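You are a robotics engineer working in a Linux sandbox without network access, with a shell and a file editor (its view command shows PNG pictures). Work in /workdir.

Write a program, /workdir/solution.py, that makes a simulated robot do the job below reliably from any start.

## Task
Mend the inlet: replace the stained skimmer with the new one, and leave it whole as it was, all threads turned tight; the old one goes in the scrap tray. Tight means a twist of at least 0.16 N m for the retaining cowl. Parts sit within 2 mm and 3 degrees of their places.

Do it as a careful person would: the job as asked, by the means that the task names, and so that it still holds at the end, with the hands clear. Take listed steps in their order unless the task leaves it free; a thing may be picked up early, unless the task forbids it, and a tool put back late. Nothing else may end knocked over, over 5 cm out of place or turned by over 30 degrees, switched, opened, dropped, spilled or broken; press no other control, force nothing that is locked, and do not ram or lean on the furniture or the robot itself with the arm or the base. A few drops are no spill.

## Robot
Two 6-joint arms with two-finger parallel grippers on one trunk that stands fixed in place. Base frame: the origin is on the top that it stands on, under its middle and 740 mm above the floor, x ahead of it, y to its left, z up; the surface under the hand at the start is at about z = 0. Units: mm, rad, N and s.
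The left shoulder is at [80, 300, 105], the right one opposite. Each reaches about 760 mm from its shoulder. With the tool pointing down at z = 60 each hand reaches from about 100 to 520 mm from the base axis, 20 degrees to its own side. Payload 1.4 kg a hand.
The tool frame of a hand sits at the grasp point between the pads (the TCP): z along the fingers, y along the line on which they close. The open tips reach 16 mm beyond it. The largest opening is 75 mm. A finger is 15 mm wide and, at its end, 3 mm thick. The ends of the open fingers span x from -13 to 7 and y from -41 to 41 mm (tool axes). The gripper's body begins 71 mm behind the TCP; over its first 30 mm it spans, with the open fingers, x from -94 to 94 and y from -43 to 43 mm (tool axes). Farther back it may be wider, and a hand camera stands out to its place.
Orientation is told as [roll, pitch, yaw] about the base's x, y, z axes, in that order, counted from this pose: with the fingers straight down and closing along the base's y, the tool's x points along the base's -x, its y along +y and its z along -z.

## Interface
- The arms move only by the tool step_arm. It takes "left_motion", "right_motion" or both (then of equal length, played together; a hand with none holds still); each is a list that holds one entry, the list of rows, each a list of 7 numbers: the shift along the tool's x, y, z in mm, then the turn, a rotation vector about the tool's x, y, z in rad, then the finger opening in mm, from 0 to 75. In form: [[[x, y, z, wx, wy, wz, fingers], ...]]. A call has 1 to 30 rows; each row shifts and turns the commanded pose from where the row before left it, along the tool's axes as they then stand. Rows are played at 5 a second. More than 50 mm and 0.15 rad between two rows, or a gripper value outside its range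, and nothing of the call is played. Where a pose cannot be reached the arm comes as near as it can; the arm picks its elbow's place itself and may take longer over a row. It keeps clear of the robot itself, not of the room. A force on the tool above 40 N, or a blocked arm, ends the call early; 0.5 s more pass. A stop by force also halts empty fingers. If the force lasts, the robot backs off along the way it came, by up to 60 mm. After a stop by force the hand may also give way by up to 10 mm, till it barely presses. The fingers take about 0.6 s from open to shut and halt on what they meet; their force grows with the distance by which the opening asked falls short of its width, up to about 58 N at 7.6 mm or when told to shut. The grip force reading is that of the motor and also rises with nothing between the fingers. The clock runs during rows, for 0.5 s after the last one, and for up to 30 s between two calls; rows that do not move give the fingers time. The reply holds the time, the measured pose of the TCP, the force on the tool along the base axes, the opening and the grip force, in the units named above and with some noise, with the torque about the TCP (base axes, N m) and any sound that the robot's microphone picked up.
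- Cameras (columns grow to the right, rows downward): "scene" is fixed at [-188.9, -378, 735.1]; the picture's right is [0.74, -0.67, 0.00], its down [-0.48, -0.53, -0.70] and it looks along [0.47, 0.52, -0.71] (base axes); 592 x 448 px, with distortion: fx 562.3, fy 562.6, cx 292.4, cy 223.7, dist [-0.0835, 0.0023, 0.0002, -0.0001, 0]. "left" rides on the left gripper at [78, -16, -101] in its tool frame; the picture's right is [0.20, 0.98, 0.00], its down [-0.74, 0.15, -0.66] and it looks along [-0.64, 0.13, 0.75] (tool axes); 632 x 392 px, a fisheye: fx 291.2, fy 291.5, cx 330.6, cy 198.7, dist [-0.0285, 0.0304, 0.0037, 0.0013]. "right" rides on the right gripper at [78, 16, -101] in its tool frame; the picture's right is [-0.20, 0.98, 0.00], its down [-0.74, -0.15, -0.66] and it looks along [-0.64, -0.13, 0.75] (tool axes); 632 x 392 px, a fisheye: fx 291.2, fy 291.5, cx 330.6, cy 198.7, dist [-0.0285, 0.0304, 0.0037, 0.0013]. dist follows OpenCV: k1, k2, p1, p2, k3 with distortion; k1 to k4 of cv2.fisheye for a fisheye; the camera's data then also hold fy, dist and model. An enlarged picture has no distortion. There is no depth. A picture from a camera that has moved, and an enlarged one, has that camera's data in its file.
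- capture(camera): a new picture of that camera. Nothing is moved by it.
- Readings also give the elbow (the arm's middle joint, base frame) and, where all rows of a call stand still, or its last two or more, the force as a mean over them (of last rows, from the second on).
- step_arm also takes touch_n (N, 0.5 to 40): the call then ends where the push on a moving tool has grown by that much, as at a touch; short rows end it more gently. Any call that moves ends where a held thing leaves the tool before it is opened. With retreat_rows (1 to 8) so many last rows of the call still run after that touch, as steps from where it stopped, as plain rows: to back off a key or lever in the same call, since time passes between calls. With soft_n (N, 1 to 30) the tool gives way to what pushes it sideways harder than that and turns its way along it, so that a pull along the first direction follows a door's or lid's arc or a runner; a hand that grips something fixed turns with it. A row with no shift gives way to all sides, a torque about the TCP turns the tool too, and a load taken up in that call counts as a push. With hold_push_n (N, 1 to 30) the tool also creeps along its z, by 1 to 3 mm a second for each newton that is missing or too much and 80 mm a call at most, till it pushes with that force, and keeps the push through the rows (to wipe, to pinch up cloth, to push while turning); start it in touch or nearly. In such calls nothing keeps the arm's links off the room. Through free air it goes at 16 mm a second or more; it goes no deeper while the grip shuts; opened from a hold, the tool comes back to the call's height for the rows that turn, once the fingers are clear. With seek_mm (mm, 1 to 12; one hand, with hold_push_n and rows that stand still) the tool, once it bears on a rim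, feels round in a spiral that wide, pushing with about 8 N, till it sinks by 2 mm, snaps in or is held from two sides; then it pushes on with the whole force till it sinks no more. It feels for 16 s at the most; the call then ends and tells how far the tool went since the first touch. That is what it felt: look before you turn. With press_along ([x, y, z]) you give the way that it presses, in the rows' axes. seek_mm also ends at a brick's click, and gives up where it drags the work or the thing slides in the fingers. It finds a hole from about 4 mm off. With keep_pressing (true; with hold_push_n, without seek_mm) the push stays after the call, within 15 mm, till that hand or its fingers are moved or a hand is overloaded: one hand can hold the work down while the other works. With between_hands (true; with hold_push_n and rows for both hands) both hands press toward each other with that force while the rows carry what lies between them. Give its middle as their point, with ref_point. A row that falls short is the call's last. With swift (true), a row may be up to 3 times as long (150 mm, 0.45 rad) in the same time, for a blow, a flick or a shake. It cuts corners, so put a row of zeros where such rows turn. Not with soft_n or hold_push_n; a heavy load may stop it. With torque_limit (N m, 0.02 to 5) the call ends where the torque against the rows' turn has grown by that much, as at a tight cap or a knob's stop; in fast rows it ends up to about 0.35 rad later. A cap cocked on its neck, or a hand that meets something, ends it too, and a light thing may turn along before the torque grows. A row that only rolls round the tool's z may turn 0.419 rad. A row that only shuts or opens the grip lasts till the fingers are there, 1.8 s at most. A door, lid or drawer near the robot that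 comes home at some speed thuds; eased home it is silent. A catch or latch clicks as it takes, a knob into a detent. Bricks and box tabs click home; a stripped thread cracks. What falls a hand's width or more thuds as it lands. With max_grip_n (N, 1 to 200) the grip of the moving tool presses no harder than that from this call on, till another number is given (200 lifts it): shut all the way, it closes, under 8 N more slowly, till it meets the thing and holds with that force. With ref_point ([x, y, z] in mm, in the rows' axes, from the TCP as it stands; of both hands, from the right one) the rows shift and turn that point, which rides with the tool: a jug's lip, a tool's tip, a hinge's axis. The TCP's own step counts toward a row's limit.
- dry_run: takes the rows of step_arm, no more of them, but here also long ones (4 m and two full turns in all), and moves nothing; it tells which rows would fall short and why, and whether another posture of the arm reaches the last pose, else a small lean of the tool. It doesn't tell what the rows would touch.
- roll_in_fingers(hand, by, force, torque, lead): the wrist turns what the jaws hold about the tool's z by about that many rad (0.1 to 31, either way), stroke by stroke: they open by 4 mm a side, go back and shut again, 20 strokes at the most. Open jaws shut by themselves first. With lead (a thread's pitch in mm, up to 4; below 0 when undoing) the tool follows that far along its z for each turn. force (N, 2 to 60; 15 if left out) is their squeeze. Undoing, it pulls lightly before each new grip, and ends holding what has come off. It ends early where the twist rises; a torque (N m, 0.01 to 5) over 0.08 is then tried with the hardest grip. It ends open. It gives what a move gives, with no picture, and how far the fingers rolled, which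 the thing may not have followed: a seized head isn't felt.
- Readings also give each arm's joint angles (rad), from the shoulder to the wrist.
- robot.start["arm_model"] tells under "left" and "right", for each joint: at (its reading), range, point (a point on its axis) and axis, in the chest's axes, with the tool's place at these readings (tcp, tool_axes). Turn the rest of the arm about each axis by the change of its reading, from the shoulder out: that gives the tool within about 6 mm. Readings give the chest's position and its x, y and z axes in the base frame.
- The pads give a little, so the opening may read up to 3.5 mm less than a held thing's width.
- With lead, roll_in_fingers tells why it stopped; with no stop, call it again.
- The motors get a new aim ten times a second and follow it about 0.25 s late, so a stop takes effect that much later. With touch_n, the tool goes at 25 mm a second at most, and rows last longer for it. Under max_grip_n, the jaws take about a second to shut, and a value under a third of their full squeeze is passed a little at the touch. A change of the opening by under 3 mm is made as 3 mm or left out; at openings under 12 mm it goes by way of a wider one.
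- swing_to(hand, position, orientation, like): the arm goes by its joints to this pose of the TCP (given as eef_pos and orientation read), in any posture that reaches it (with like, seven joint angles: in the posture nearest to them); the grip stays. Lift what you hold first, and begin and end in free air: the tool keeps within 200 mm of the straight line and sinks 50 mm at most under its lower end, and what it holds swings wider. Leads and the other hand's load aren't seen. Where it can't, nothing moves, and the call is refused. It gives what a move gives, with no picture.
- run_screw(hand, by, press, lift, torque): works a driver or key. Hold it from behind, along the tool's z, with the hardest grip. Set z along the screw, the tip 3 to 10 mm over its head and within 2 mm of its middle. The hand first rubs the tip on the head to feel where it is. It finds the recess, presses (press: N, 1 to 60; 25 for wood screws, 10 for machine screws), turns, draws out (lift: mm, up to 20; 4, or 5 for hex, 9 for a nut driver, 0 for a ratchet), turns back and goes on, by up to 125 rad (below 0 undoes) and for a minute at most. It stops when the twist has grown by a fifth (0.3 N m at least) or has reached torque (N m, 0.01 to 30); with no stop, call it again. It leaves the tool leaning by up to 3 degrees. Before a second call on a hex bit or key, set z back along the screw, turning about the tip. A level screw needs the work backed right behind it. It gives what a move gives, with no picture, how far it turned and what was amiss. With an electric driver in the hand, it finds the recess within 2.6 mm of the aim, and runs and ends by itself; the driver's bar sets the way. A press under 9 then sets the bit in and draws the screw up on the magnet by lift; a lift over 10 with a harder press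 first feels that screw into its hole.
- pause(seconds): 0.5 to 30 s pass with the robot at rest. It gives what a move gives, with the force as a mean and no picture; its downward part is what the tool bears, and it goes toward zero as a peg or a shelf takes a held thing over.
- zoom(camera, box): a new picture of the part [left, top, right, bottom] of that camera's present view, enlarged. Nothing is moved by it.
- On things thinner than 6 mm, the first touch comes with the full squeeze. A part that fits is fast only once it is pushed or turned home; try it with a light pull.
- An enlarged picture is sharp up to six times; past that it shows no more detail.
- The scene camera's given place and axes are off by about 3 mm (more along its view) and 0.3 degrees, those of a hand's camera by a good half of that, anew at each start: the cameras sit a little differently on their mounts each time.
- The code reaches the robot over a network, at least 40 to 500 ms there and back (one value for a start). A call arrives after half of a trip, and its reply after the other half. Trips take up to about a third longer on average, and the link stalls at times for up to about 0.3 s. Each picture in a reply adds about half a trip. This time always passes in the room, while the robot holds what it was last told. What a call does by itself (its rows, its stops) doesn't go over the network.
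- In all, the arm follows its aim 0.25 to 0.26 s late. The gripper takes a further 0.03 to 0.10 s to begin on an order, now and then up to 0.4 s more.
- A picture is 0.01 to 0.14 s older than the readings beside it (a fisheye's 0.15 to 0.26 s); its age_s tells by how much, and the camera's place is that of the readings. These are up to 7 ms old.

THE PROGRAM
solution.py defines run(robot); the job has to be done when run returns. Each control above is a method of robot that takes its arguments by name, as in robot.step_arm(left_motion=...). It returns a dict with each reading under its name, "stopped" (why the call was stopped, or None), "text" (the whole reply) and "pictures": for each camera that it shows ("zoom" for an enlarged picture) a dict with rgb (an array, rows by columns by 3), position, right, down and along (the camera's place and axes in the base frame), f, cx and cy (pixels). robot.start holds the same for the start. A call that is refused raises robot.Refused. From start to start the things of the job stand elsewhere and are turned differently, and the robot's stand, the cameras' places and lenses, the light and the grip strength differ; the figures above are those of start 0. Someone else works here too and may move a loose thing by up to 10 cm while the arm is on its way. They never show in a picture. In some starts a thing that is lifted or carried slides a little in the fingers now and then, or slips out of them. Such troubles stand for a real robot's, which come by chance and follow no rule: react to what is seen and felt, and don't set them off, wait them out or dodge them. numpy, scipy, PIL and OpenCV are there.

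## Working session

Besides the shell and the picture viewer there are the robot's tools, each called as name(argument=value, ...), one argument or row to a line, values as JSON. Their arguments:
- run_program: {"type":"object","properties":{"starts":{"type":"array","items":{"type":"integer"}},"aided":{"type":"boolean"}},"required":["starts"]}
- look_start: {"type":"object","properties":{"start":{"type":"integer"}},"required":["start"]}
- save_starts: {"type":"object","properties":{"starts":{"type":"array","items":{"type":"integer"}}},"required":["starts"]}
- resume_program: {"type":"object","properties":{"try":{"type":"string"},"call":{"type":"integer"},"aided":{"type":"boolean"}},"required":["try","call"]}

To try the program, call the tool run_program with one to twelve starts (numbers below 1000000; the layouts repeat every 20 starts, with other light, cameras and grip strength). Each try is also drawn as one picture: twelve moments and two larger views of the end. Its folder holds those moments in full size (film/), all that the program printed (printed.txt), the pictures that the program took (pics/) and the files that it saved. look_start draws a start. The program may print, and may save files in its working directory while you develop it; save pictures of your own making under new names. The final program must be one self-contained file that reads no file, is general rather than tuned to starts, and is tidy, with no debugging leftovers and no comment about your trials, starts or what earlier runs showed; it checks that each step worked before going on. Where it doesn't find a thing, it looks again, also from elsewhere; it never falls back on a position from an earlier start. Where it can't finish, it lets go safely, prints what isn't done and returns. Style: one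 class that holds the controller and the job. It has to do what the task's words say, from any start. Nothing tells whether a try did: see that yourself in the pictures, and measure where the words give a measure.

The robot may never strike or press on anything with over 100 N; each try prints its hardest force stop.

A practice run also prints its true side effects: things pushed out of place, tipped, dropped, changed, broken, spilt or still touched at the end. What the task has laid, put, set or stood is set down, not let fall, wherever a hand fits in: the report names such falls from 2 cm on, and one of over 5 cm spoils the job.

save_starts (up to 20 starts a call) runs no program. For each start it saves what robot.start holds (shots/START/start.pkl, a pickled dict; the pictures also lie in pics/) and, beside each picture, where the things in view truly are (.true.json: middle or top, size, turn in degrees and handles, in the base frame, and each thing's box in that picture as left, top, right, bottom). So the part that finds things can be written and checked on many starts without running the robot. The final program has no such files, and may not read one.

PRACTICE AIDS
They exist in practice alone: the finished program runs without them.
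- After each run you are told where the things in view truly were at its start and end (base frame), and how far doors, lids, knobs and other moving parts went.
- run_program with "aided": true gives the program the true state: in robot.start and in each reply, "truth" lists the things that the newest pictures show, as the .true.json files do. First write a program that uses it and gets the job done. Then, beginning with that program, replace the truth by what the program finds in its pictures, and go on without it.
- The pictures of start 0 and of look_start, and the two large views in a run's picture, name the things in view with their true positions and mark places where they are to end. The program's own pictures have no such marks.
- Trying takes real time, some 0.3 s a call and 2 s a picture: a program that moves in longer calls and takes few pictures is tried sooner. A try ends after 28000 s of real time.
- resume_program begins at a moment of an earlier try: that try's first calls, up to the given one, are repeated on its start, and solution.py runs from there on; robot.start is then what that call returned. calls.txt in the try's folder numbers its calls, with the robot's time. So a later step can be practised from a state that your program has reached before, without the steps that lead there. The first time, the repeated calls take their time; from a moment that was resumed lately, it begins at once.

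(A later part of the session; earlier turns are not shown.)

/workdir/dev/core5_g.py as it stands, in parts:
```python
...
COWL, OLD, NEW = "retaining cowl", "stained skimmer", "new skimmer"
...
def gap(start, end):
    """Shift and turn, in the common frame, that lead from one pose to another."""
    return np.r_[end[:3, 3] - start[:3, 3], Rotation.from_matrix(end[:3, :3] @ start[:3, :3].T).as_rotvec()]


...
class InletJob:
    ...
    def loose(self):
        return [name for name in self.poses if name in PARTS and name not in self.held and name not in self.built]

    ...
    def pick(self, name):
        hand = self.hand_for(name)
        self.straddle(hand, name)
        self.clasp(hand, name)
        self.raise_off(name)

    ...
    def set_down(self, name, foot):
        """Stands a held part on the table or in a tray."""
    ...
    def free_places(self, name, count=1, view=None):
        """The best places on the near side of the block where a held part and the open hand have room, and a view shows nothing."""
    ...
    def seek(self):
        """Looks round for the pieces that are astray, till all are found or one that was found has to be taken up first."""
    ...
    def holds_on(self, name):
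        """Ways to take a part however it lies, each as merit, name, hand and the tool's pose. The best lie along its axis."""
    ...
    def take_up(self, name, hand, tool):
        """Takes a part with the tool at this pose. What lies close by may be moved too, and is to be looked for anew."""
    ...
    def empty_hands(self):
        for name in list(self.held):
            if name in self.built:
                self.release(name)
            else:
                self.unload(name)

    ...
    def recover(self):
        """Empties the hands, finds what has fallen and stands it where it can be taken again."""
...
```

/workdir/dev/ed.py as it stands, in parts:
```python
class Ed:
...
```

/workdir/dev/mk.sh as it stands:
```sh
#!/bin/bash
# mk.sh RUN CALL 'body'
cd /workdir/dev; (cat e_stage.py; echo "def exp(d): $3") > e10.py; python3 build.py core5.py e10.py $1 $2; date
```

View /workdir/runs/043_start104/film.png

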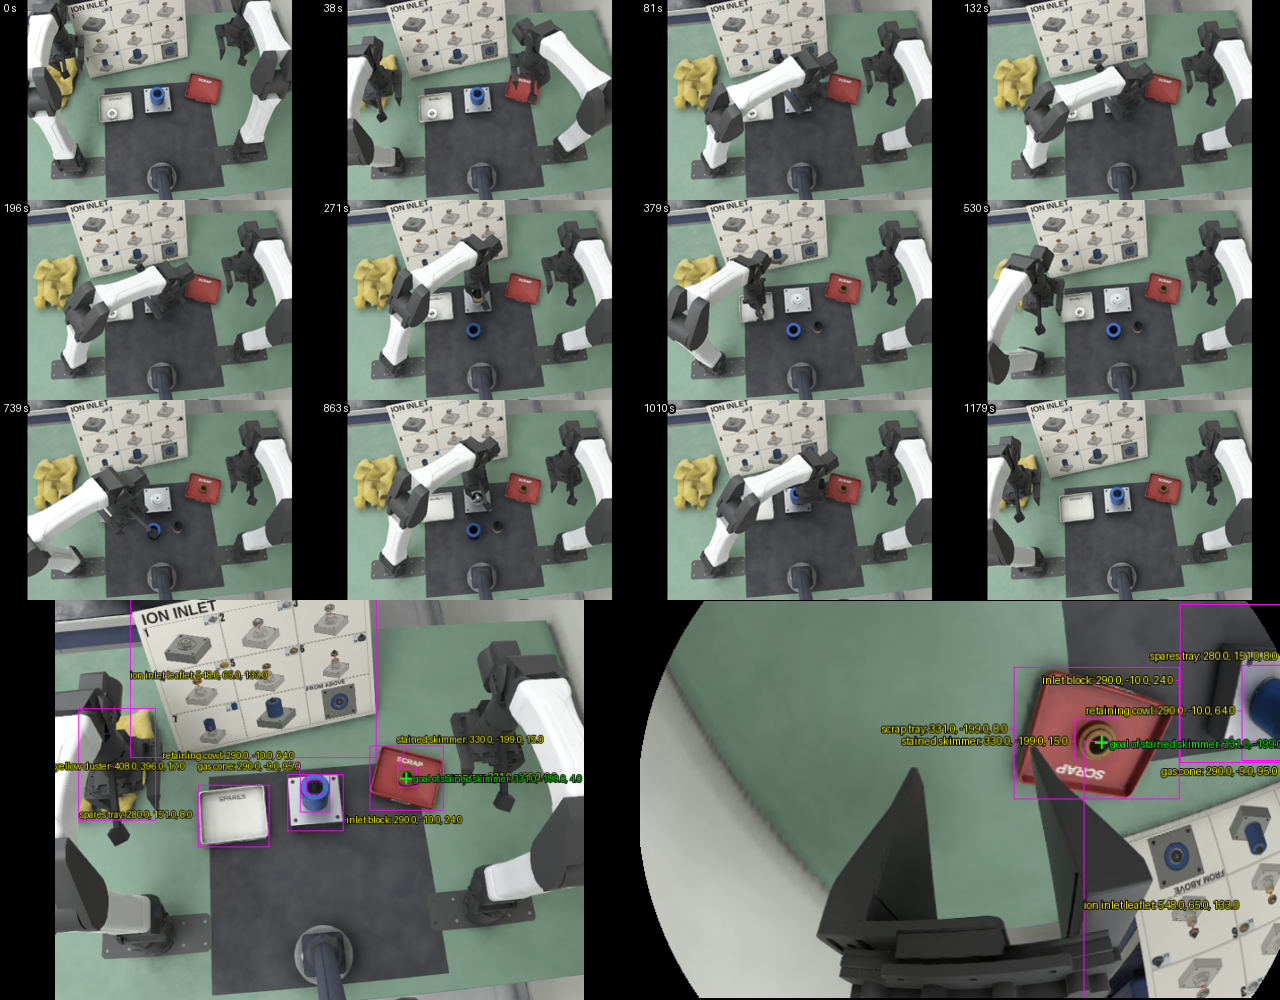

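```bash
cd /workdir/dev; cat devtail.py | head -80; cat build.py; cat lg2.sh; ./mk.sh 036_start84 227 'stage(d,UPPER,52.); finish(d,[d.close_inlet])'
```

```text
import pickle,time,traceback
T0=time.time()
np.set_printoptions(precision=2,suppress=True,linewidth=200)
_spot=spot; _sweep=sweep; LAST={}
def spot(*a,**k):
    r=_spot(*a,**k); LAST['spot']=r; return r
def sweep(*a,**k):
    r=_sweep(*a,**k); LAST['sweep']=r; return r
TRUE={SPACER:'white spacer ring',INSULATOR:'beige insulator ring'}
def short(n): return 'stack of ' if n==UPPER else ('+'.join(p[:2] for p in n.split(' + ')).ljust(9) if '+' in n else n[:9].ljust(9))
def brief(piece,pose): return '%s %s t%.0f az%.0f'%(piece[:4],carry(pose,middle(piece)).round().tolist(),np.degrees(np.arccos(np.clip(pose[2,2],-1,1))),np.degrees(np.arctan2(pose[1,2],pose[0,2])))
_polish=polish; _tri=triangulate
def polish(v,p,pose,reach):
    r=_polish(v,p,pose,reach); LAST['polish']=r
    if reach==15.0:
        d=LAST['dev']; d.say('  polish %.2f'%r[0],brief(p,r[1]),'d',(inverse(pose)@r[1])[:3,3].round(1),'tilt %.1f'%np.degrees(tilt(inverse(pose)@r[1]))); d.truth()
        im=v['rgb'].copy(); c=looks_of(p,carry(inverse(r[1]),v['eye'][:3,3])); 
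        for u in outline(v,r[1],c[c[:,8]>0])[0]: cv2.circle(im,(int(round(u[0])),int(round(u[1]))),1,(0,255,0),-1)
        cv2.imwrite('s%04d.jpg'%d.n(),im[...,::-1])
    return r
def triangulate(piece,x):
    r=_tri(piece,x); LAST['dev'].say('  tri',brief(piece,x[0][1]),'| %.2f'%LAST['polish'][0],brief(piece,x[1][1]),'->',None if r is None else brief(piece,r)); return r
class Dev(InletJob):
    def truth(s):
        for t in s.state.get('truth',[]):
            if 'centre' in t and any(w in t['name'] for w in('ring','cone','skimmer','cowl')): s.say('   TRUE',t['name'],t['centre'],'tilt',t['tilt'])
    def gather_clues(s,hand,view,piece):
        r=super().gather_clues(hand,view,piece); s.say('  clues',piece,['%.2f '%c[0]+brief(piece,c[2]) for c in sorted(r,key=lambda c:-c[0])[:4]]); return r
    def suspects(s,view,piece):
        r=list(super().suspects(view,piece)); s.say('  suspects',piece,[p.round().tolist() for p in r]); return r
    def found(s,hand,name,pose):
        super().found(hand,name,pose); s.say('  FOUND',short(name),brief(name,pose),'built' if name in s.built else 'loose'); s.truth()
    def take_up(s,name,hand,tool):
        s.say('> take_up',name,hand,tool[:3,3].round(),'yaw %.0f slant %.0f'%(np.degrees(heading(tool)),np.degrees(np.arcsin(tool[2,0])))); super().take_up(name,hand,tool)

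    def __init__(s,robot):
        LAST['dev']=s; s.log=[]; s.out=open('dev.txt','w'); s.snaps={}; s.depth=0
        if 'SNAP' in globals():
            import base64,zlib
            s.__dict__.update(pickle.loads(zlib.decompress(base64.b64decode(SNAP)))); s.robot=robot
            for p in s.lens.values(): p['rgb']=np.zeros(p['rgb'],np.uint8)
            s.base=s.__dict__.get('total',0); s.__dict__.setdefault('astray',{})
            for d in (s.poses,s.built,s.held):
                for k in list(d): d[UPPER if k.startswith('stack of') else k]=d.pop(k)
        else:
            s.base=0
            super().__init__(robot)
    def snap(s):
        d={k:v for k,v in s.__dict__.items() if k not in('robot','log','out','snaps','base','depth')}
        d['state']={k:v for k,v in s.state.items() if k!='pictures'}
        d['lens']={c:{**p,'rgb':p['rgb'].shape} for c,p in s.lens.items()}
        d['total']=s.n()
        s.snaps[d['total']]=pickle.dumps(d)
    def n(s): return s.base+len(s.log)
    def say(s,*a): print('#%d t%.0f'%(s.n(),s.state['clock']),*a,file=s.out,flush=True)
    def call(s,name,**k):
        s.snap(); r=super().call(name,**k)
        s.log.append((name,k,{**r,'pictures':{c:{**p,'rgb':cv2.imencode('.jpg',p['rgb'],[cv2.IMWRITE_JPEG_QUALITY,95,cv2.IMWRITE_JPEG_SAMPLING_FACTOR,cv2.IMWRITE_JPEG_SAMPLING_FACTOR_444])[1]} for c,p in r.get('pictures',{}).items()}}))
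        if name not in('capture','zoom'):
            if name!='step_arm': return r
            h='left' if 'left_motion' in k else 'right'
            extra=[l[:110] for l in r['text'].split('\n') if not l.startswith(('left_','right_','chest','clock','left joints','right joints')) and 'by as much as was asked' not in l]
            s.show(h,'  . %d rows %s'%(len(k[h+'_motion'][0]),' '.join('%s=%.3g'%(a[:8],b) for a,b in k.items() if 'motion' not in a and 'along' not in a)))
            if extra: s.say('  NOTE',extra)
        return r
    def show(s,h,tag=''):
        T=s.tool(h); L=s.state; e=np.degrees(Rotation.from_matrix(T[:3,:3]@DOWN).as_euler('xyz'))
        s.say(tag,h[0],T[:3,3].round(1),e.round(1),'F',L[h+'_force'],L[h+'_torque'][2],'w',L[h+'_width'],L[h+'_grip_force'],'q%.2f'%L[h+'_joint angles'][4])
    def fit(s,view,name,guess,*a,**k):
        r=super().fit(view,name,guess,*a,**k); pose,oe,cov=LAST['spot']
        t=[t for t in s.state.get('truth',[]) if t['name']==TRUE.get(name.split(' + ')[0],name.split(' + ')[0]) and 'centre' in t]
        s.say('  fit',short(name),'ok' if r[0] is not None else 'FAIL','%.2f/%d'%(oe.mean(),oe.sum()),pose[:3,3].round(1),'d',(pose[:3,3]-guess[:3,3]).round(1),'tilt %.1f yaw %.1f'%(np.degrees(tilt(pose)),np.degrees(heading(pose))),
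              *(['true',t[0]['centre'][:2],t[0]['foot_top_z'][0],t[0]['tilt'],t[0]['yaw']] if t else []))
        im=view['rgb'].copy()
        for u in outline(view,pose,s.model(view,name)(pose))[0]:
            if np.abs(u).max()<3000: cv2.circle(im,(int(round(u[0])),int(round(u[1]))),1,(0,255,0) if r[0] is not None else (255,0,0),-1)
        cv2.imwrite('s%04d.jpg'%s.n(),im[...,::-1],[cv2.IMWRITE_JPEG_QUALITY,80])
        return r
    def scan(s,view,name,*a):
import sys,pickle,zlib,base64
# build.py core exp [run call]
s=open(sys.argv[1]).read().split('\n\ndef run(')[0]+open('devtail.py').read()+open(sys.argv[2]).read()
if len(sys.argv)>3:
    sn=pickle.load(open(f'../runs/{sys.argv[3]}/snaps.pkl','rb'))[int(sys.argv[4])]
    s+='\nSNAP=%r\n'%base64.b64encode(zlib.compress(sn))
open('../solution.py','w').write(s)
#!/bin/bash
date; cd /workdir/runs/$1*; grep "FOUND\|take_up\|hand_over\|polish\|NOTE\|!!\|TRUE\|> unload\|> fit_part\|> seat\|> screw\|real\|check_inlet" dev.txt | cut -c1-150 | awk '/TRUE/{k=$0; sub(/^#[0-9]+ t[0-9]+ +/,"",k); if(k in s) next; s[k]=1} {print}' | sed -n "${2:-1,90}p"
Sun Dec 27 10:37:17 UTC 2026
```

resume_program(
  try="036_start84",
  call=227,
  aided=true,
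)

```text
start 84: the program ran to its end; ended at 889 s after 294 calls; force stops 0; side effects: none; picture: runs/044_start84/film.png
truly, at the start (base frame, mm): new skimmer middle [255.0, 168.0, 15.0], turned 124.0 degrees; gas cone middle [290.0, -10.0, 95.0], turned -90.0 degrees; retaining cowl middle [290.0, -10.0, 64.0], turned -90.0 degrees; scrap tray top [331.0, -199.0, 4.0], turned -111.0 degrees; yellow duster middle [408.0, 396.0, 17.0], its own corners [[301.0, 466.0, 1.0], [304.0, 364.0, 1.0], [497.0, 387.0, 1.0], [448.0, 505.0, 1.0]], 33% lying open; scrap tray middle [331.0, -199.0, 8.0], turned -111.0 degrees; spares tray middle [280.0, 154.0, 8.0], turned -88.0 degrees; ion inlet leaflet middle [548.0, 65.0, 133.0], turned -81.0 degrees; inlet block middle [290.0, -10.0, 24.0], turned -90.0 degrees
truly, at the end (base frame, mm): new skimmer middle [290.0, -10.0, 55.0], turned 128.0 degrees; white spacer ring middle [290.0, -10.0, 60.0], turned 126.0 degrees; sampling cone middle [290.0, -10.0, 73.0], turned 35.0 degrees; beige insulator ring middle [290.0, -10.0, 78.0], turned 35.0 degrees; gas cone middle [290.0, -10.0, 95.0], turned 35.0 degrees; retaining cowl middle [290.0, -10.0, 64.0], turned 13.0 degrees; stained skimmer middle [331.0, -200.0, 15.0], turned -89.0 degrees; scrap tray top [331.0, -199.0, 4.0], turned -111.0 degrees; scrap tray middle [331.0, -199.0, 8.0], turned -111.0 degrees; spares tray middle [280.0, 154.0, 8.0], turned -88.0 degrees; yellow duster middle [408.0, 396.0, 17.0], its own corners [[301.0, 466.0, 1.0], [304.0, 364.0, 1.0], [497.0, 387.0, 1.0], [448.0, 505.0, 1.0]], 33% lying open; inlet block middle [290.0, -10.0, 24.0], turned -90.0 degrees; ion inlet leaflet middle [548.0, 65.0, 133.0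], turned -81.0 degrees
drop spacer ring + sampling cone + insulator ring + gas cone at [240. -38.  56.] off 53.0
Trying again: the spacer ring is no longer where it was.
```

```bash
cd /workdir/dev; ./lg2.sh 044; grep -n "FAIL\|Trying\|!!" ../runs/044*/dev.txt | cut -c1-170 | head -30
```

```text
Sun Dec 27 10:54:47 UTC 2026
#232 t368    TRUE white spacer ring [245.0, -39.0, 39.0] tilt 0
#232 t368    TRUE sampling cone [245.0, -39.0, 52.0] tilt 0
#232 t368    TRUE beige insulator ring [245.0, -39.0, 57.0] tilt 0
#232 t368    TRUE gas cone [245.0, -39.0, 74.0] tilt 0
#232 t368    TRUE retaining cowl [166.0, 12.0, 29.0] tilt 0
#232 t368    TRUE stained skimmer [331.0, -200.0, 15.0] tilt 0
#237 t371   FOUND stack of  spac [241.0, -37.0, 51.0] t0 az0 loose
#237 t371    TRUE new skimmer [290.0, -10.0, 55.0] tilt 0
#237 t371 > take_up spacer ring + sampling cone + insulator ring + gas cone left [238. -39.  48.] yaw -150 slant 17
#243 t392 > unload spacer ring + sampling cone + insulator ring + gas cone
#269 t442   FOUND sa+in+ga  samp [143.0, -76.0, 15.0] t0 az0 loose
#269 t442    TRUE white spacer ring [188.0, -41.0, 7.0] tilt 180
#269 t442    TRUE sampling cone [147.0, -75.0, 11.0] tilt 0
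#269 t442    TRUE beige insulator ring [147.0, -75.0, 16.0] tilt 0
#269 t442    TRUE gas cone [147.0, -75.0, 33.0] tilt 0
#277 t468   FOUND spacer ri spac [184.0, -41.0, 8.0] t4 az-162 loose
#277 t468 > check_inlet
#280 t474 < check_inlet True
#280 t474 > fit_part spacer ring
#283 t479 !! straddle RuntimeError('the spacer ring is no longer where it was')
#283 t479 !! fit_part RuntimeError('the spacer ring is no longer where it was')
#294 t491   FOUND spacer ri spac [184.0, -40.0, 7.0] t179 az3 loose
#294 t491 > take_up spacer ring left [184. -40.  18.] yaw -57 slant 0
#299 t503 > hand_over spacer ring
#305 t534   polish 0.28 spac [291.0, -2.0, 198.0] t90 az-91 d [ 1.2 -2.4 -4.5] tilt 1.3
#305 t534    TRUE white spacer ring [296.0, -6.0, 197.0] tilt 91
#308 t538   polish 0.26 spac [290.0, -6.0, 197.0] t88 az-90 d [-1.3 -1.2  3.8] tilt 1.6
#315 t562 > unload spacer ring
#330 t586   FOUND spacer ri spac [216.0, -121.0, 7.0] t0 az0 loose
#330 t586    TRUE white spacer ring [220.0, -121.0, 7.0] tilt 0
#330 t586 > check_inlet
#334 t600 < check_inlet True
#334 t600 > fit_part spacer ring
#345 t614 > seat spacer ring 53.0
#372 t644 > fit_part sampling cone + insulator ring + gas cone
#385 t660 > seat sampling cone + insulator ring + gas cone 62.0
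#405 t685 > screw_cowl left
#417 t699 > seat retaining cowl 40.5 0.78
#496 t860   NOTE ['stopped in row 21 (left hand): the torque grew by the amount asked; the commanded pose is now the measured one']
#519 t884    TRUE white spacer ring [290.0, -10.0, 60.0] tilt 0
#519 t884    TRUE sampling cone [290.0, -10.0, 73.0] tilt 0
#519 t884    TRUE beige insulator ring [290.0, -10.0, 78.0] tilt 0
#519 t884    TRUE gas cone [290.0, -10.0, 95.0] tilt 0
#519 t884    TRUE retaining cowl [290.0, -10.0, 64.0] tilt 0
#521 t889 real 938 cpu 123
58:#260 t442   fit stack of  FAIL 0.11/13 [286.1  -9.9  53.3] d [-0.1 -0.5  0.4] tilt 2.1 yaw 0.4 true [188.0, -41.0] 0.0 180 -99.0
60:#261 t442   fit sp+sa+in  FAIL 0.21/39 [173.5 -43.4   7.9] d [-0.6  2.8  7.9] tilt 3.4 yaw -0.0 true [188.0, -41.0] 0.0 180 -99.0
61:#262 t442   fit sp+sa+in  FAIL 0.64/115 [143.7 -75.3  -0.4] d [ 1.5 -0.3 -0.4] tilt 0.8 yaw 0.0 true [188.0, -41.0] 0.0 180 -99.0
62:#263 t442   fit sp+sa+in  FAIL 0.16/28 [253.9 -26.   31.3] d [-0.3  4.2 -0.7] tilt 0.4 yaw 0.0 true [188.0, -41.0] 0.0 180 -99.0
63:#264 t442   fit sp+sa+in  FAIL 0.16/18 [286.9  -9.3  52.3] d [ 0.8  0.  -0.6] tilt 0.4 yaw 0.4 true [188.0, -41.0] 0.0 180 -99.0
65:#265 t442   fit sp+sa     FAIL 0.30/58 [183.1 -41.3  -2.2] d [ 4.1  1.7 -2.2] tilt 0.2 yaw 0.0 true [188.0, -41.0] 0.0 180 -99.0
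66:#266 t442   fit sp+sa     FAIL 0.56/104 [143.3 -75.5   9. ] d [ 2.7 -0.5  9. ] tilt 0.7 yaw -0.0 true [188.0, -41.0] 0.0 180 -99.0
67:#267 t442   fit sp+sa     FAIL 0.14/28 [ 298.4 -138.4    3.1] d [ 1.  -1.  -0.9] tilt 0.7 yaw -0.0 true [188.0, -41.0] 0.0 180 -99.0
68:#268 t442   fit sp+sa     FAIL 0.14/23 [287.  -15.3  40.8] d [  0.8  -5.9 -12.1] tilt 1.2 yaw 0.4 true [188.0, -41.0] 0.0 180 -99.0
109:#283 t479   fit spacer ri FAIL 0.34/52 [182.6 -39.6   4.9] d [-1.8  0.8  3.7] tilt 1.4 yaw -0.0 true [188.0, -41.0] 0.0 180 -99.0
111:#283 t479 !! straddle RuntimeError('the spacer ring is no longer where it was')
112:#283 t479 !! fit_part RuntimeError('the spacer ring is no longer where it was')
```

```bash
cd /workdir/dev; sed -n 8,57p ../runs/044*/dev.txt | cut -c1-190
```

```text
#232 t368    TRUE beige insulator ring [245.0, -39.0, 57.0] tilt 0
#232 t368    TRUE gas cone [245.0, -39.0, 74.0] tilt 0
#232 t368    TRUE retaining cowl [166.0, 12.0, 29.0] tilt 0
#232 t368    TRUE stained skimmer [331.0, -200.0, 15.0] tilt 0
#232 t368 > recover
#232 t368 > seek
#232 t368 > hover left [240.17 -37.61  55.61] 0.0
#233 t370   . 3 rows  l [239.5 -37.8  89.4] [ 0.  -0.3 -3.1] F [-0.2, 0.7, -0.7] 0.04 w 75.0 0.1 q1.30
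#234 t371   . 5 rows  l [240.  -36.6 135.4] [ 0.1  0.1 -1.6] F [-1.4, 1.7, -1.1] 0.02 w 75.0 0.1 q1.50
#234 t371 < hover True
#235 t371   fit inlet blo ok 0.84/103 [285.8  -8.6   0.3] d [1.6 0.1 0.5] tilt 0.3 yaw 0.1 true [290.0, -10.0] 0.0 0 -90.0
#236 t371   scan stack of  0.55 [[242.0, -38.0, 32.0]]
#237 t371   fit stack of  ok 0.77/151 [240.9 -37.1  31.4] d [-0.8  0.5 -0.6] tilt 0.4 yaw 0.0 true [245.0, -39.0] 32.0 0 -93.0
#237 t371   FOUND stack of  spac [241.0, -37.0, 51.0] t0 az0 loose
#237 t371    TRUE new skimmer [290.0, -10.0, 55.0] tilt 0
#237 t371    TRUE white spacer ring [245.0, -39.0, 39.0] tilt 0
#237 t371    TRUE sampling cone [245.0, -39.0, 52.0] tilt 0
#237 t371    TRUE beige insulator ring [245.0, -39.0, 57.0] tilt 0
#237 t371    TRUE gas cone [245.0, -39.0, 74.0] tilt 0
#237 t371    TRUE retaining cowl [166.0, 12.0, 29.0] tilt 0
#237 t371    TRUE stained skimmer [331.0, -200.0, 15.0] tilt 0
#237 t371 > take_up spacer ring + sampling cone + insulator ring + gas cone left [238. -39.  48.] yaw -150 slant 17
#238 t384   . 22 rows  l [238.  -39.1  89.4] [  -0.2   16.9 -150. ] F [0.3, -0.9, -0.4] 0.02 w 54.0 0.0 q1.30
#239 t385   . 2 rows  l [238.2 -38.4  88.5] [   0.    17.  -149.9] F [-0.7, -1.4, -0.2] 0.0 w 54.0 0.1 q1.29
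#240 t387   . 5 rows touch_n=12.7 l [238.8 -39.5  65.6] [   0.3   17.3 -149.8] F [-0.3, -1.0, -0.1] 0.0 w 54.0 0.2 q1.21
#241 t388   . 2 rows touch_n=12.7 l [238.8 -38.2  62.4] [   0.1   17.3 -150.3] F [0.4, -0.9, 0.0] 0.0 w 54.0 0.1 q1.19
#241 t388 > lose spacer ring + sampling cone + insulator ring + gas cone
#242 t390   . 6 rows touch_n=12.7 l [237.9 -39.1  49.5] [   0.2   17.5 -149.9] F [0.3, -0.6, 0.0] 0.0 w 54.0 0.0 q1.15
#243 t392   . 6 rows max_grip=200 l [240.2 -42.   49.4] [   1.1   17.5 -150. ] F [-0.7, -0.9, 1.3] -0.02 w 37.2 60.1 q1.13
#243 t392 > unload spacer ring + sampling cone + insulator ring + gas cone
#244 t392   fit stack of  ok 0.47/72 [241.4 -40.7  34. ] d [-2.  -0.5  2.7] tilt 0.4 yaw -0.4 true [247.0, -43.0] 32.0 0 -92.0
#245 t395   . 12 rows touch_n=12.7 l [236.6 -40.   88. ] [  -0.1   16.8 -149.9] F [-0.2, -0.8, -1.8] 0.01 w 37.0 59.8 q1.30
#246 t395 > free_places spacer ring + sampling cone + insulator ring + gas cone
#247 t417   . 2 rows touch_n=12.7 l [236.2 -40.1  93.9] [   0.    16.8 -149.9] F [0.2, -1.4, -1.6] -0.01 w 37.0 60.1 q1.32
#248 t421   . 18 rows  l [144.7 -74.1  45.8] [  0.8  17.  -26.4] F [0.4, -1.0, -1.2] -0.04 w 37.0 60.3 q1.47
#249 t424   . 15 rows touch_n=5 l [142.2 -74.1  27.7] [  0.1  17.2 -26.5] F [2.0, -3.6, 2.6] 0.01 w 37.0 59.5 q1.39
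#250 t425   . 6 rows touch_n=5 l [141.5 -73.4  27.4] [ -0.3  17.7 -26.6] F [0.3, 0.8, -2.1] 0.02 w 37.0 59.7 q1.39
#251 t427   . 6 rows hold_pus=5 l [141.  -73.4  26.6] [ -0.5  17.8 -26.6] F [1.2, -1.1, 6.9] -0.03 w 37.0 59.6 q1.38
#251 t427 > lose spacer ring + sampling cone + insulator ring + gas cone
#252 t429   . 4 rows max_grip=200 l [140.4 -72.7  22.9] [  0.1  18.2 -26.3] F [0.7, -1.1, 0.2] 0.01 w 54.0 0.1 q1.38
#253 t432   . 8 rows touch_n=12.7 l [141.2 -73.2  71.2] [ -1.7  16.2 -26.8] F [0.7, 0.2, -0.1] -0.01 w 54.0 0.0 q1.49
#253 t432 > seek
#253 t432 > hover right [138.97 -73.4   11.23] -0.0
#254 t433   . 3 rows  l [140.6 -73.3  90.9] [ -3.3  14.3 -27.1] F [0.4, -0.4, -0.9] 0.02 w 54.0 0.0 q1.50
#255 t438   . 21 rows  l [256.6 299.6 127.7] [-0.4  0.1 -0.3] F [0.7, -0.4, -0.4] -0.05 w 54.0 0.0 q1.32
#256 t442   . 14 rows  r [165.7 -73.4 134.7] [0.1 0.  5.1] F [-0.4, -0.6, -0.7] 0.01 w 75.0 0.0 q1.36
#256 t442 < hover True
#257 t442   fit inlet blo ok 0.98/65 [286.2  -9.4  -0.1] d [ 0.4 -0.8 -0.4] tilt 0.0 yaw 0.4 true [290.0, -10.0] 0.0 0 -90.0
#258 t442   scan stack of  0.51 [[142.0, -75.0, 0.0]]
#259 t442   fit stack of  ok 0.73/135 [143.2 -75.5  -9.2] d [ 1.  -0.5 -9.2] tilt 0.4 yaw -0.0 true [188.0, -41.0] 0.0 180 -99.0
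```

```bash
cd /workdir/dev; ./mk.sh 036_start84 265 'stage(d,COWL,34.); finish(d,[d.close_inlet])'
```

```text
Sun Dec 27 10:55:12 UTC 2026
```

resume_program(
  try="036_start84",
  call=265,
  aided=true,
)

```text
start 84: the program ran to its end; ended at 718 s after 154 calls; force stops 0; side effects: none; picture: runs/045_start84/film.png
truly, at the start (base frame, mm): new skimmer middle [255.0, 168.0, 15.0], turned 124.0 degrees; gas cone middle [290.0, -10.0, 95.0], turned -90.0 degrees; retaining cowl middle [290.0, -10.0, 64.0], turned -90.0 degrees; scrap tray top [331.0, -199.0, 4.0], turned -111.0 degrees; yellow duster middle [408.0, 396.0, 17.0], its own corners [[301.0, 466.0, 1.0], [304.0, 364.0, 1.0], [497.0, 387.0, 1.0], [448.0, 505.0, 1.0]], 33% lying open; scrap tray middle [331.0, -199.0, 8.0], turned -111.0 degrees; spares tray middle [280.0, 154.0, 8.0], turned -88.0 degrees; ion inlet leaflet middle [548.0, 65.0, 133.0], turned -81.0 degrees; inlet block middle [290.0, -10.0, 24.0], turned -90.0 degrees
truly, at the end (base frame, mm): gas cone middle [291.0, -10.0, 95.0], turned -94.0 degrees; retaining cowl middle [290.0, -10.0, 64.0], turned 91.0 degrees; stained skimmer middle [331.0, -200.0, 15.0], turned -89.0 degrees; scrap tray top [331.0, -199.0, 4.0], turned -111.0 degrees; scrap tray middle [331.0, -199.0, 8.0], turned -111.0 degrees; spares tray middle [280.0, 154.0, 8.0], turned -88.0 degrees; yellow duster middle [408.0, 396.0, 17.0], its own corners [[301.0, 466.0, 1.0], [304.0, 364.0, 1.0], [497.0, 387.0, 1.0], [448.0, 505.0, 1.0]], 33% lying open; inlet block middle [290.0, -10.0, 24.0], turned -90.0 degrees; ion inlet leaflet middle [548.0, 65.0, 133.0], turned -81.0 degrees
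drop retaining cowl at [251.  -3. 116.] off 34.0
```

```bash
cd /workdir/dev; ./lg2.sh 045; grep -n "Trying\|!!" ../runs/045*/dev.txt | cut -c1-170 | head -30
```

```text
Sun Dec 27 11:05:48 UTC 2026
#270 t414    TRUE new skimmer [290.0, -10.0, 55.0] tilt 0
#270 t414    TRUE white spacer ring [290.0, -10.0, 60.0] tilt 0
#270 t414    TRUE sampling cone [290.0, -10.0, 73.0] tilt 0
#270 t414    TRUE beige insulator ring [290.0, -10.0, 78.0] tilt 0
#270 t414    TRUE gas cone [291.0, -11.0, 95.0] tilt 0
#270 t414    TRUE retaining cowl [70.0, 41.0, 29.0] tilt 0
#270 t414    TRUE stained skimmer [331.0, -200.0, 15.0] tilt 0
#281 t424   FOUND retaining reta [64.0, 42.0, 29.0] t0 az0 loose
#281 t424 > take_up retaining cowl left [69. 46. 38.] yaw -150 slant -34
#286 t450 > unload retaining cowl
#301 t498   FOUND retaining reta [151.0, 91.0, 29.0] t0 az0 loose
#301 t498    TRUE retaining cowl [156.0, 90.0, 29.0] tilt 0
#301 t498 > check_inlet
#307 t516 < check_inlet True
#307 t516 > screw_cowl left
#320 t533 > seat retaining cowl 40.5 0.78
#396 t691   NOTE ['stopped in row 22 (left hand): the torque grew by the amount asked; the commanded pose is now the measured one']
#417 t713    TRUE gas cone [291.0, -10.0, 95.0] tilt 0
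#417 t713    TRUE retaining cowl [290.0, -10.0, 64.0] tilt 0
#419 t718 real 566 cpu 78
```

```bash
cd /workdir/dev; ./mk.sh 036_start84 227 'stage(d,UPPER,24.); finish(d,[lambda: d.build(NEW,*STACK)])'
```

```text
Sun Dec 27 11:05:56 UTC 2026
```

resume_program(
  try="036_start84",
  call=227,
  aided=true,
)

```text
start 84: the program ran to its end; ended at 750 s after 173 calls; force stops 0; side effects: none; picture: runs/046_start84/film.png
truly, at the start (base frame, mm): new skimmer middle [255.0, 168.0, 15.0], turned 124.0 degrees; gas cone middle [290.0, -10.0, 95.0], turned -90.0 degrees; retaining cowl middle [290.0, -10.0, 64.0], turned -90.0 degrees; scrap tray top [331.0, -199.0, 4.0], turned -111.0 degrees; yellow duster middle [408.0, 396.0, 17.0], its own corners [[301.0, 466.0, 1.0], [304.0, 364.0, 1.0], [497.0, 387.0, 1.0], [448.0, 505.0, 1.0]], 33% lying open; scrap tray middle [331.0, -199.0, 8.0], turned -111.0 degrees; spares tray middle [280.0, 154.0, 8.0], turned -88.0 degrees; ion inlet leaflet middle [548.0, 65.0, 133.0], turned -81.0 degrees; inlet block middle [290.0, -10.0, 24.0], turned -90.0 degrees
truly, at the end (base frame, mm): new skimmer middle [290.0, -10.0, 55.0], turned 128.0 degrees; white spacer ring middle [184.0, -51.0, 7.0], turned -97.0 degrees; sampling cone middle [230.0, -109.0, 11.0], turned -36.0 degrees; beige insulator ring middle [177.0, 102.0, 7.0], turned 45.0 degrees; gas cone middle [145.0, -41.0, 11.0], turned 156.0 degrees; retaining cowl middle [166.0, 13.0, 29.0], turned -32.0 degrees; stained skimmer middle [331.0, -200.0, 15.0], turned -89.0 degrees; scrap tray top [331.0, -199.0, 4.0], turned -111.0 degrees; scrap tray middle [331.0, -199.0, 8.0], turned -111.0 degrees; spares tray middle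 [280.0, 154.0, 8.0], turned -88.0 degrees; yellow duster middle [408.0, 396.0, 17.0], its own corners [[301.0, 466.0, 1.0], [304.0, 364.0, 1.0], [497.0, 387.0, 1.0], [448.0, 505.0, 1.0]], 33% lying open; inlet block middle [290.0, -10.0, 24.0], turned -90.0 degrees; ion inlet leaflet middle [548.0, 65.0, 133.0], turned -81.0 degrees
drop spacer ring + sampling cone + insulator ring + gas cone at [263. -24.  74.] off 26.0
Stopped the gas cone cannot be got at
```

```bash
cd /workdir/dev; ./lg2.sh 046; grep -n "Trying\|!!" ../runs/046*/dev.txt | cut -c1-170 | head -30
```

```text
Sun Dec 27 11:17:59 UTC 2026
#232 t369    TRUE white spacer ring [184.0, -51.0, 7.0] tilt 180
#232 t369    TRUE sampling cone [218.0, -40.0, 10.0] tilt 146
#232 t369    TRUE beige insulator ring [55.0, 96.0, 7.0] tilt 180
#232 t369    TRUE gas cone [145.0, -41.0, 11.0] tilt 129
#232 t369    TRUE retaining cowl [166.0, 13.0, 29.0] tilt 0
#232 t369    TRUE stained skimmer [331.0, -200.0, 15.0] tilt 0
#285 t426   FOUND sampling  samp [216.0, -40.0, 13.0] t149 az173 loose
#285 t426    TRUE new skimmer [290.0, -10.0, 55.0] tilt 0
#300 t469   FOUND gas cone  gas  [133.0, -41.0, 16.0] t130 az14 loose
#300 t469   FOUND spacer ri spac [179.0, -51.0, 7.0] t2 az-169 loose
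#307 t484 > take_up sampling cone right [219. -40.  23.] yaw 173 slant -17
#313 t510 > hand_over sampling cone
#318 t538   polish 0.58 samp [294.0, -35.0, 204.0] t87 az87 d [ 4.8 -0.8 -1.6] tilt 4.2
#318 t538    TRUE sampling cone [300.0, -32.0, 202.0] tilt 87
#320 t540   polish 0.55 samp [293.0, -36.0, 204.0] t88 az86 d [-0.5 -0.5 -1. ] tilt 1.4
#327 t563 > unload sampling cone
#350 t592   FOUND sampling  samp [225.0, -108.0, 7.0] t0 az0 loose
#350 t592    TRUE sampling cone [230.0, -109.0, 11.0] tilt 0
#360 t625   FOUND insulator insu [51.0, 97.0, 7.0] t179 az-105 loose
#360 t625 > take_up insulator ring left [51. 97. 18.] yaw -15 slant 0
#366 t644 > hand_over insulator ring
#372 t672   polish 0.53 insu [290.0, 36.0, 203.0] t92 az-91 d [-2.6 -1.2 -2.4] tilt 2.0
#372 t672    TRUE beige insulator ring [297.0, 34.0, 200.0] tilt 90
#374 t676   polish 0.53 insu [290.0, 35.0, 202.0] t91 az-91 d [0.6 0.3 0.9] tilt 0.3
#381 t700 > unload insulator ring
#399 t737   FOUND insulator insu [172.0, 104.0, 7.0] t0 az0 loose
#399 t737    TRUE beige insulator ring [177.0, 102.0, 7.0] tilt 0
#399 t737 !! recover LookupError('the gas cone cannot be got at')
#400 t750 real 641 cpu 169
311:#399 t737 !! recover LookupError('the gas cone cannot be got at')
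```

View /workdir/runs/046_start84/film.png

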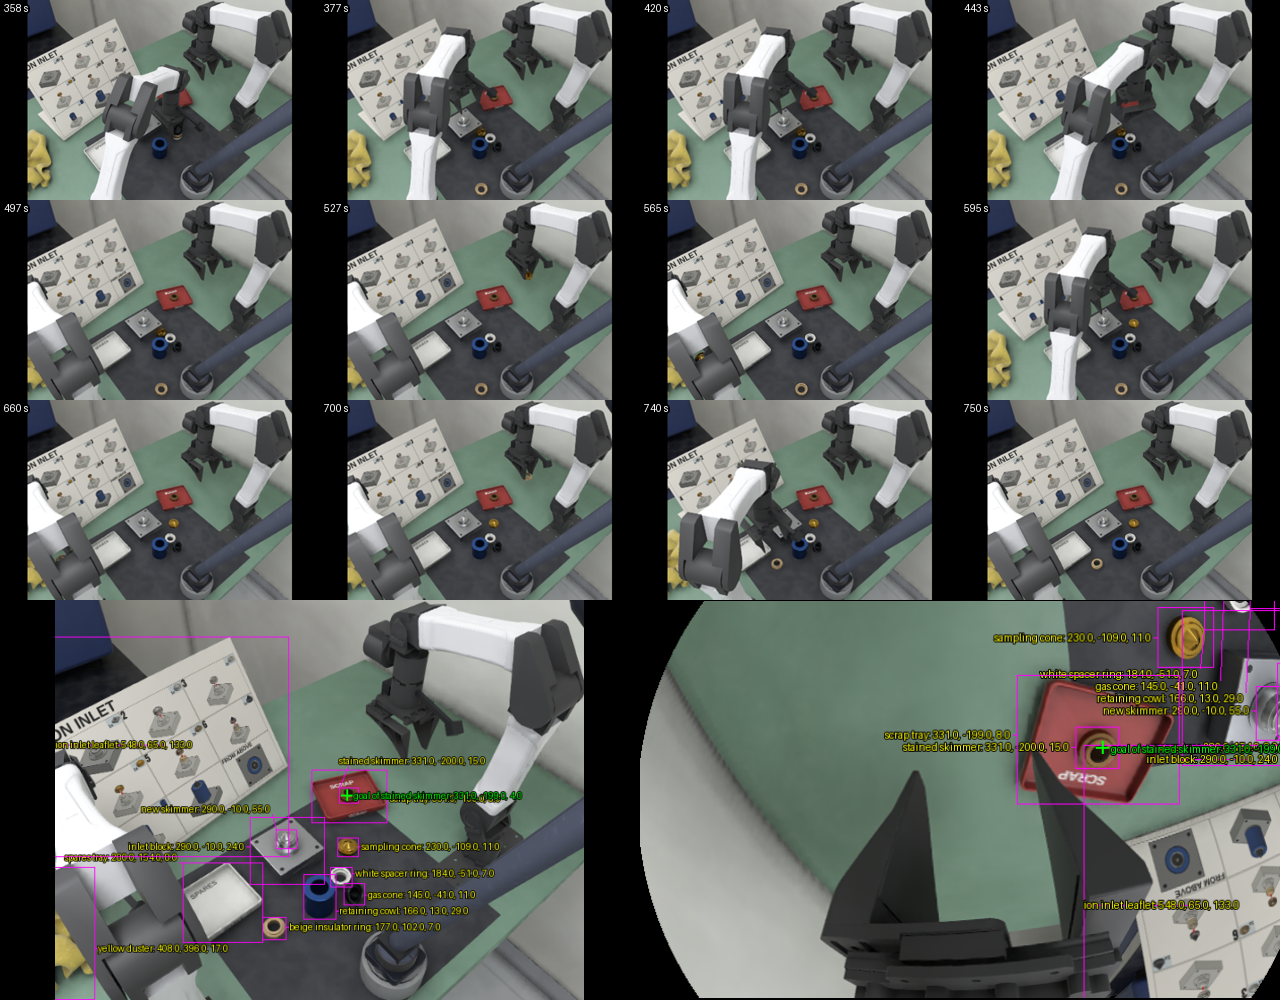

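```bash
cd /workdir/dev; cat > p1.py <<'EOF'
from ed import Ed
with Ed() as rep:
    rep('''    def recover(self):
        """Empties the hands, finds what has fallen and stands it where it can be taken again."""
        for _ in range(14):
            self.empty_hands()
            self.seek()
            holds = [hold for name in self.awkward() for hold in self.holds_on(name)]
            if holds:
                self.take_up(*max(holds, key=lambda hold: hold[0])[1:])
            elif self.astray or self.awkward():
                raise LookupError(f"the {' and the '.join([*self.astray, *self.awkward()])} cannot be got at")
''','''    def recover(self):
        """Empties the hands, finds what has fallen and stands it where it can be taken again, making room where there is none."""
        for _ in range(18):
            self.empty_hands()
            self.seek()
            awkward = self.awkward()
            holds = [hold for name in awkward for hold in self.holds_on(name)]
            distance, neighbour = min([(np.linalg.norm(gap(self.poses[name], self.poses[other])[:2]), other)
                                       for name in awkward for other in {*self.loose()} - {*awkward, OLD}], default=(np.inf, None))
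            if holds:
                self.take_up(*max(holds, key=lambda hold: hold[0])[1:])
            elif distance < 80:
                self.set_aside(neighbour)
            elif self.astray or awkward:
                raise LookupError(f"the {' and the '.join([*self.astray, *awkward])} cannot be got at")
''')
    rep('''            self.pick(name)
            self.set_down(name, *self.free_places(name))
''','''            self.set_aside(name)
''')
    rep('''    def seat(self, name, height, yaw=None):''','''    def set_aside(self, name):
        self.pick(name)
        self.set_down(name, *self.free_places(name))

    def seat(self, name, height, yaw=None):''')
EOF
cat ed.py | head -30; python3 p1.py; ./mk.sh 046_start84 399 'finish(d,[lambda: d.build(NEW,*STACK)])'; tail -3 ../runs/046_start84/calls.txt
```

```text
class Ed:
    def __init__(s,f='/workdir/dev/core5.py'): s.f=f; s.s=open(f).read()
    def __call__(s,a,b):
        assert s.s.count(a)==1,(s.s.count(a),a); s.s=s.s.replace(a,b)
    def method(s,name,new):
        import re
        m=re.search(r'^    (@staticmethod\n    )?def %s\(.*?(?=^    (?:def |@|# ----)|^def |\Z)'%name,s.s,re.S|re.M); assert m,name
        s.s=s.s[:m.start()]+(new.strip('\n')+'\n\n' if new.strip() else '')+s.s[m.end():]
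    def func(s,name,new):
        import re
        m=re.search(r'^def %s\(.*?(?=^(?:def |class |# ----))'%name,s.s,re.S|re.M); assert m,name
        s.s=s.s[:m.start()]+(new.strip('\n')+'\n\n\n' if new.strip() else '')+s.s[m.end():]
    def __enter__(s): return s
    def __exit__(s,t,*a):
        if t is None: compile(s.s,s.f,'exec'); open(s.f,'w').write(s.s)
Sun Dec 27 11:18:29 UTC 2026
398 739.6 s zoom
399 742.8 s zoom
400 749.5 s step_arm
```

resume_program(
  try="046_start84",
  call=399,
  aided=true,
)

```text
start 84: the program ran to its end; ended at 1495 s after 371 calls; force stops 0; side effects: none; picture: runs/047_start84/film.png
truly, at the start (base frame, mm): new skimmer middle [255.0, 168.0, 15.0], turned 124.0 degrees; gas cone middle [290.0, -10.0, 95.0], turned -90.0 degrees; retaining cowl middle [290.0, -10.0, 64.0], turned -90.0 degrees; scrap tray top [331.0, -199.0, 4.0], turned -111.0 degrees; yellow duster middle [408.0, 396.0, 17.0], its own corners [[301.0, 466.0, 1.0], [304.0, 364.0, 1.0], [497.0, 387.0, 1.0], [448.0, 505.0, 1.0]], 33% lying open; scrap tray middle [331.0, -199.0, 8.0], turned -111.0 degrees; spares tray middle [280.0, 154.0, 8.0], turned -88.0 degrees; ion inlet leaflet middle [548.0, 65.0, 133.0], turned -81.0 degrees; inlet block middle [290.0, -10.0, 24.0], turned -90.0 degrees
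truly, at the end (base frame, mm): new skimmer middle [290.0, -10.0, 55.0], turned 129.0 degrees; white spacer ring middle [290.0, -10.0, 60.0], turned 154.0 degrees; sampling cone middle [289.0, -10.0, 73.0], turned -33.0 degrees; beige insulator ring middle [289.0, -10.0, 78.0], turned 42.0 degrees; gas cone middle [289.0, -11.0, 95.0], turned -113.0 degrees; retaining cowl middle [172.0, 31.0, 29.0], turned -49.0 degrees; stained skimmer middle [331.0, -200.0, 15.0], turned -89.0 degrees; scrap tray top [331.0, -199.0, 4.0], turned -111.0 degrees; scrap tray middle [331.0, -199.0, 8.0], turned -111.0 degrees; spares tray middle [280.0, 154.0, 8.0], turned -88.0 degrees; yellow duster middle [408.0, 396.0, 17.0], its own corners [[301.0, 466.0, 1.0], [304.0, 364.0, 1.0], [497.0, 387.0, 1.0], [448.0, 505.0, 1.0]], 33% lying open; inlet block middle [290.0, -10.0, 24.0], turned -90.0 degrees; ion inlet leaflet middle [548.0, 65.0, 133.0], turned -81.0 degrees
Trying again: the spacer ring is no longer where it was.
Trying again: the right hand does not get to [ 255. -300.  130.].
```

```bash
cd /workdir/dev; ./lg2.sh 047; grep -n "Trying\|!!" ../runs/047*/dev.txt | cut -c1-170 | head -30
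```

```text
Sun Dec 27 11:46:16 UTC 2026
#402 t749 !! straddle RuntimeError('the spacer ring is no longer where it was')
#402 t749 !! recover RuntimeError('the spacer ring is no longer where it was')
#415 t767   FOUND spacer ri spac [179.0, -51.0, 7.0] t179 az-120 loose
#415 t767    TRUE new skimmer [290.0, -10.0, 55.0] tilt 0
#415 t767    TRUE white spacer ring [184.0, -51.0, 7.0] tilt 180
#415 t767    TRUE sampling cone [230.0, -109.0, 11.0] tilt 0
#415 t767    TRUE beige insulator ring [177.0, 102.0, 7.0] tilt 0
#415 t767    TRUE gas cone [145.0, -41.0, 11.0] tilt 129
#415 t767    TRUE retaining cowl [166.0, 13.0, 29.0] tilt 0
#415 t767    TRUE stained skimmer [331.0, -200.0, 15.0] tilt 0
#415 t767 > take_up spacer ring left [179. -51.  18.] yaw -30 slant 0
#420 t780 > hand_over spacer ring
#426 t812   polish 0.27 spac [288.0, -8.0, 195.0] t87 az-87 d [5.6 0.3 1.4] tilt 4.3
#426 t812    TRUE white spacer ring [295.0, -6.0, 196.0] tilt 90
#429 t816   polish 0.27 spac [289.0, -7.0, 195.0] t87 az-88 d [-0.2  0.7 -0.9] tilt 0.5
#436 t840 > unload spacer ring
#452 t864   FOUND spacer ri spac [164.0, -115.0, 7.0] t0 az0 loose
#452 t864    TRUE white spacer ring [167.0, -114.0, 7.0] tilt 0
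#475 t912 > take_up gas cone left [137. -41.  27.] yaw -166 slant -17
#481 t928 > unload gas cone
#502 t987   FOUND gas cone  gas  [119.0, -52.0, 16.0] t128 az136 loose
#502 t987    TRUE gas cone [119.0, -48.0, 11.0] tilt 129
#502 t987    TRUE retaining cowl [172.0, 31.0, 29.0] tilt 0
#502 t987 > take_up gas cone right [123. -56.  25.] yaw 136 slant -34
#508 t1007 > hand_over gas cone
#510 t1020   NOTE ["right hand out of reach, approached as far as the arm can: row 18 (row 18: the arm would meet the robot's body"]
#511 t1020   NOTE ["right hand out of reach, approached as far as the arm can: row 1 (row 1: the arm would meet the robot's body; "]
#512 t1021   NOTE ["right hand out of reach, approached as far as the arm can: row 1 (row 1: the arm would meet the robot's body; "]
#513 t1022   NOTE ["right hand out of reach, approached as far as the arm can: row 1 (row 1: the arm would meet the robot's body; "]
#514 t1023   NOTE ["right hand out of reach, approached as far as the arm can: row 1 (row 1: the arm would meet the robot's body; "]
#515 t1024   NOTE ["right hand out of reach, approached as far as the arm can: row 1 (row 1: the arm would meet the robot's body; "]
#515 t1024 !! hand_over RuntimeError('the right hand does not get to [ 255. -300.  130.]')
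#515 t1024 !! recover RuntimeError('the right hand does not get to [ 255. -300.  130.]')
#515 t1024 > unload gas cone
#535 t1089   FOUND gas cone  gas  [140.0, -45.0, 16.0] t129 az88 loose
#535 t1089    TRUE gas cone [145.0, -39.0, 11.0] tilt 129
#535 t1089 > take_up gas cone left [140. -46.  27.] yaw -92 slant 9
#540 t1103 > unload gas cone
#560 t1159   FOUND gas cone  gas  [129.0, -53.0, 16.0] t131 az170 loose
#560 t1159    TRUE gas cone [128.0, -53.0, 11.0] tilt 129
#560 t1159 > take_up gas cone left [133. -54.  26.] yaw -10 slant 26
#565 t1174 > hand_over gas cone
#572 t1205   polish 0.57 gas  [291.0, -3.0, 197.0] t95 az-87 d [-1.6  2.1 -3.9] tilt 5.7
#572 t1205    TRUE gas cone [296.0, -13.0, 195.0] tilt 92
#575 t1209   polish 0.59 gas  [292.0, -4.0, 198.0] t92 az-87 d [-0.7 -1.2  0.9] tilt 2.6
#583 t1234 > unload gas cone
#609 t1286   FOUND gas cone  gas  [146.0, -48.0, 7.0] t0 az0 loose
#609 t1286    TRUE gas cone [150.0, -47.0, 15.0] tilt 0
#609 t1286 > check_inlet
#613 t1313 < check_inlet True
#613 t1313 > check_inlet
#616 t1316 < check_inlet True
#616 t1316 > fit_part spacer ring
#631 t1334 > seat spacer ring 53.0
#655 t1361 > fit_part sampling cone
#669 t1378 > seat sampling cone 62.0
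#692 t1403 > fit_part insulator ring
#703 t1417 > seat insulator ring 71.0
#725 t1441 > fit_part gas cone
#746 t1466 > seat gas cone 80.0
#768 t1490    TRUE white spacer ring [290.0, -10.0, 60.0] tilt 0
#768 t1490    TRUE sampling cone [289.0, -10.0, 73.0] tilt 0
#768 t1490    TRUE beige insulator ring [289.0, -10.0, 78.0] tilt 0
#768 t1490    TRUE gas cone [289.0, -11.0, 95.0] tilt 0
#770 t1495 real 1530 cpu 236
8:#402 t749 !! straddle RuntimeError('the spacer ring is no longer where it was')
9:#402 t749 !! recover RuntimeError('the spacer ring is no longer where it was')
198:#515 t1024 !! hand_over RuntimeError('the right hand does not get to [ 255. -300.  130.]')
199:#515 t1024 !! recover RuntimeError('the right hand does not get to [ 255. -300.  130.]')
```

```bash
cd /workdir/dev; ./mk.sh 036_start84 265 'stage(d,COWL,3.); finish(d,[d.close_inlet])'
```

```text
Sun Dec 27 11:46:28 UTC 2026
```

resume_program(
  try="036_start84",
  call=265,
  aided=true,
)

```text
start 84: the program ran to its end; ended at 1029 s after 234 calls; force stops 0; side effects: none; picture: runs/048_start84/film.png
truly, at the start (base frame, mm): new skimmer middle [255.0, 168.0, 15.0], turned 124.0 degrees; gas cone middle [290.0, -10.0, 95.0], turned -90.0 degrees; retaining cowl middle [290.0, -10.0, 64.0], turned -90.0 degrees; scrap tray top [331.0, -199.0, 4.0], turned -111.0 degrees; yellow duster middle [408.0, 396.0, 17.0], its own corners [[301.0, 466.0, 1.0], [304.0, 364.0, 1.0], [497.0, 387.0, 1.0], [448.0, 505.0, 1.0]], 33% lying open; scrap tray middle [331.0, -199.0, 8.0], turned -111.0 degrees; spares tray middle [280.0, 154.0, 8.0], turned -88.0 degrees; ion inlet leaflet middle [548.0, 65.0, 133.0], turned -81.0 degrees; inlet block middle [290.0, -10.0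, 24.0], turned -90.0 degrees
truly, at the end (base frame, mm): new skimmer middle [290.0, -10.0, 55.0], turned 128.0 degrees; white spacer ring middle [192.0, 36.0, 7.0], turned 53.0 degrees; sampling cone middle [120.0, 26.0, 11.0], turned 144.0 degrees; beige insulator ring middle [113.0, 14.0, 16.0], turned 119.0 degrees; gas cone middle [73.0, 53.0, 15.0], turned 26.0 degrees; retaining cowl middle [153.0, -70.0, 29.0], turned 84.0 degrees; stained skimmer middle [331.0, -200.0, 15.0], turned -89.0 degrees; scrap tray top [331.0, -199.0, 4.0], turned -111.0 degrees; inlet block middle [290.0, -10.0, 24.0], turned -90.0 degrees; spares tray middle [280.0, 154.0, 8.0], turned -88.0 degrees; yellow duster middle [408.0, 396.0, 17.0], its own corners [[301.0, 466.0, 1.0], [304.0, 364.0, 1.0], [497.0, 387.0, 1.0], [448.0, 505.0, 1.0]], 33% lying open; scrap tray middle [331.0, -199.0, 8.0], turned -111.0 degrees; ion inlet leaflet middle [548.0, 65.0, 133.0], turned -81.0 degrees
drop retaining cowl at [282.  -9. 116.] off 2.0
Trying again: the right hand cannot reach [296. -33. 197.].
Trying again: the right hand cannot reach [294. -48. 192.].
Trying again: the right hand cannot reach [295. -48. 192.].
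Trying again: the right hand cannot reach [295. -48. 192.].
Trying again: the right hand cannot reach [295. -48. 192.].
Trying again: the right hand cannot reach [295. -48. 192.].
Stopped the right hand cannot reach [295. -48. 192.]
```

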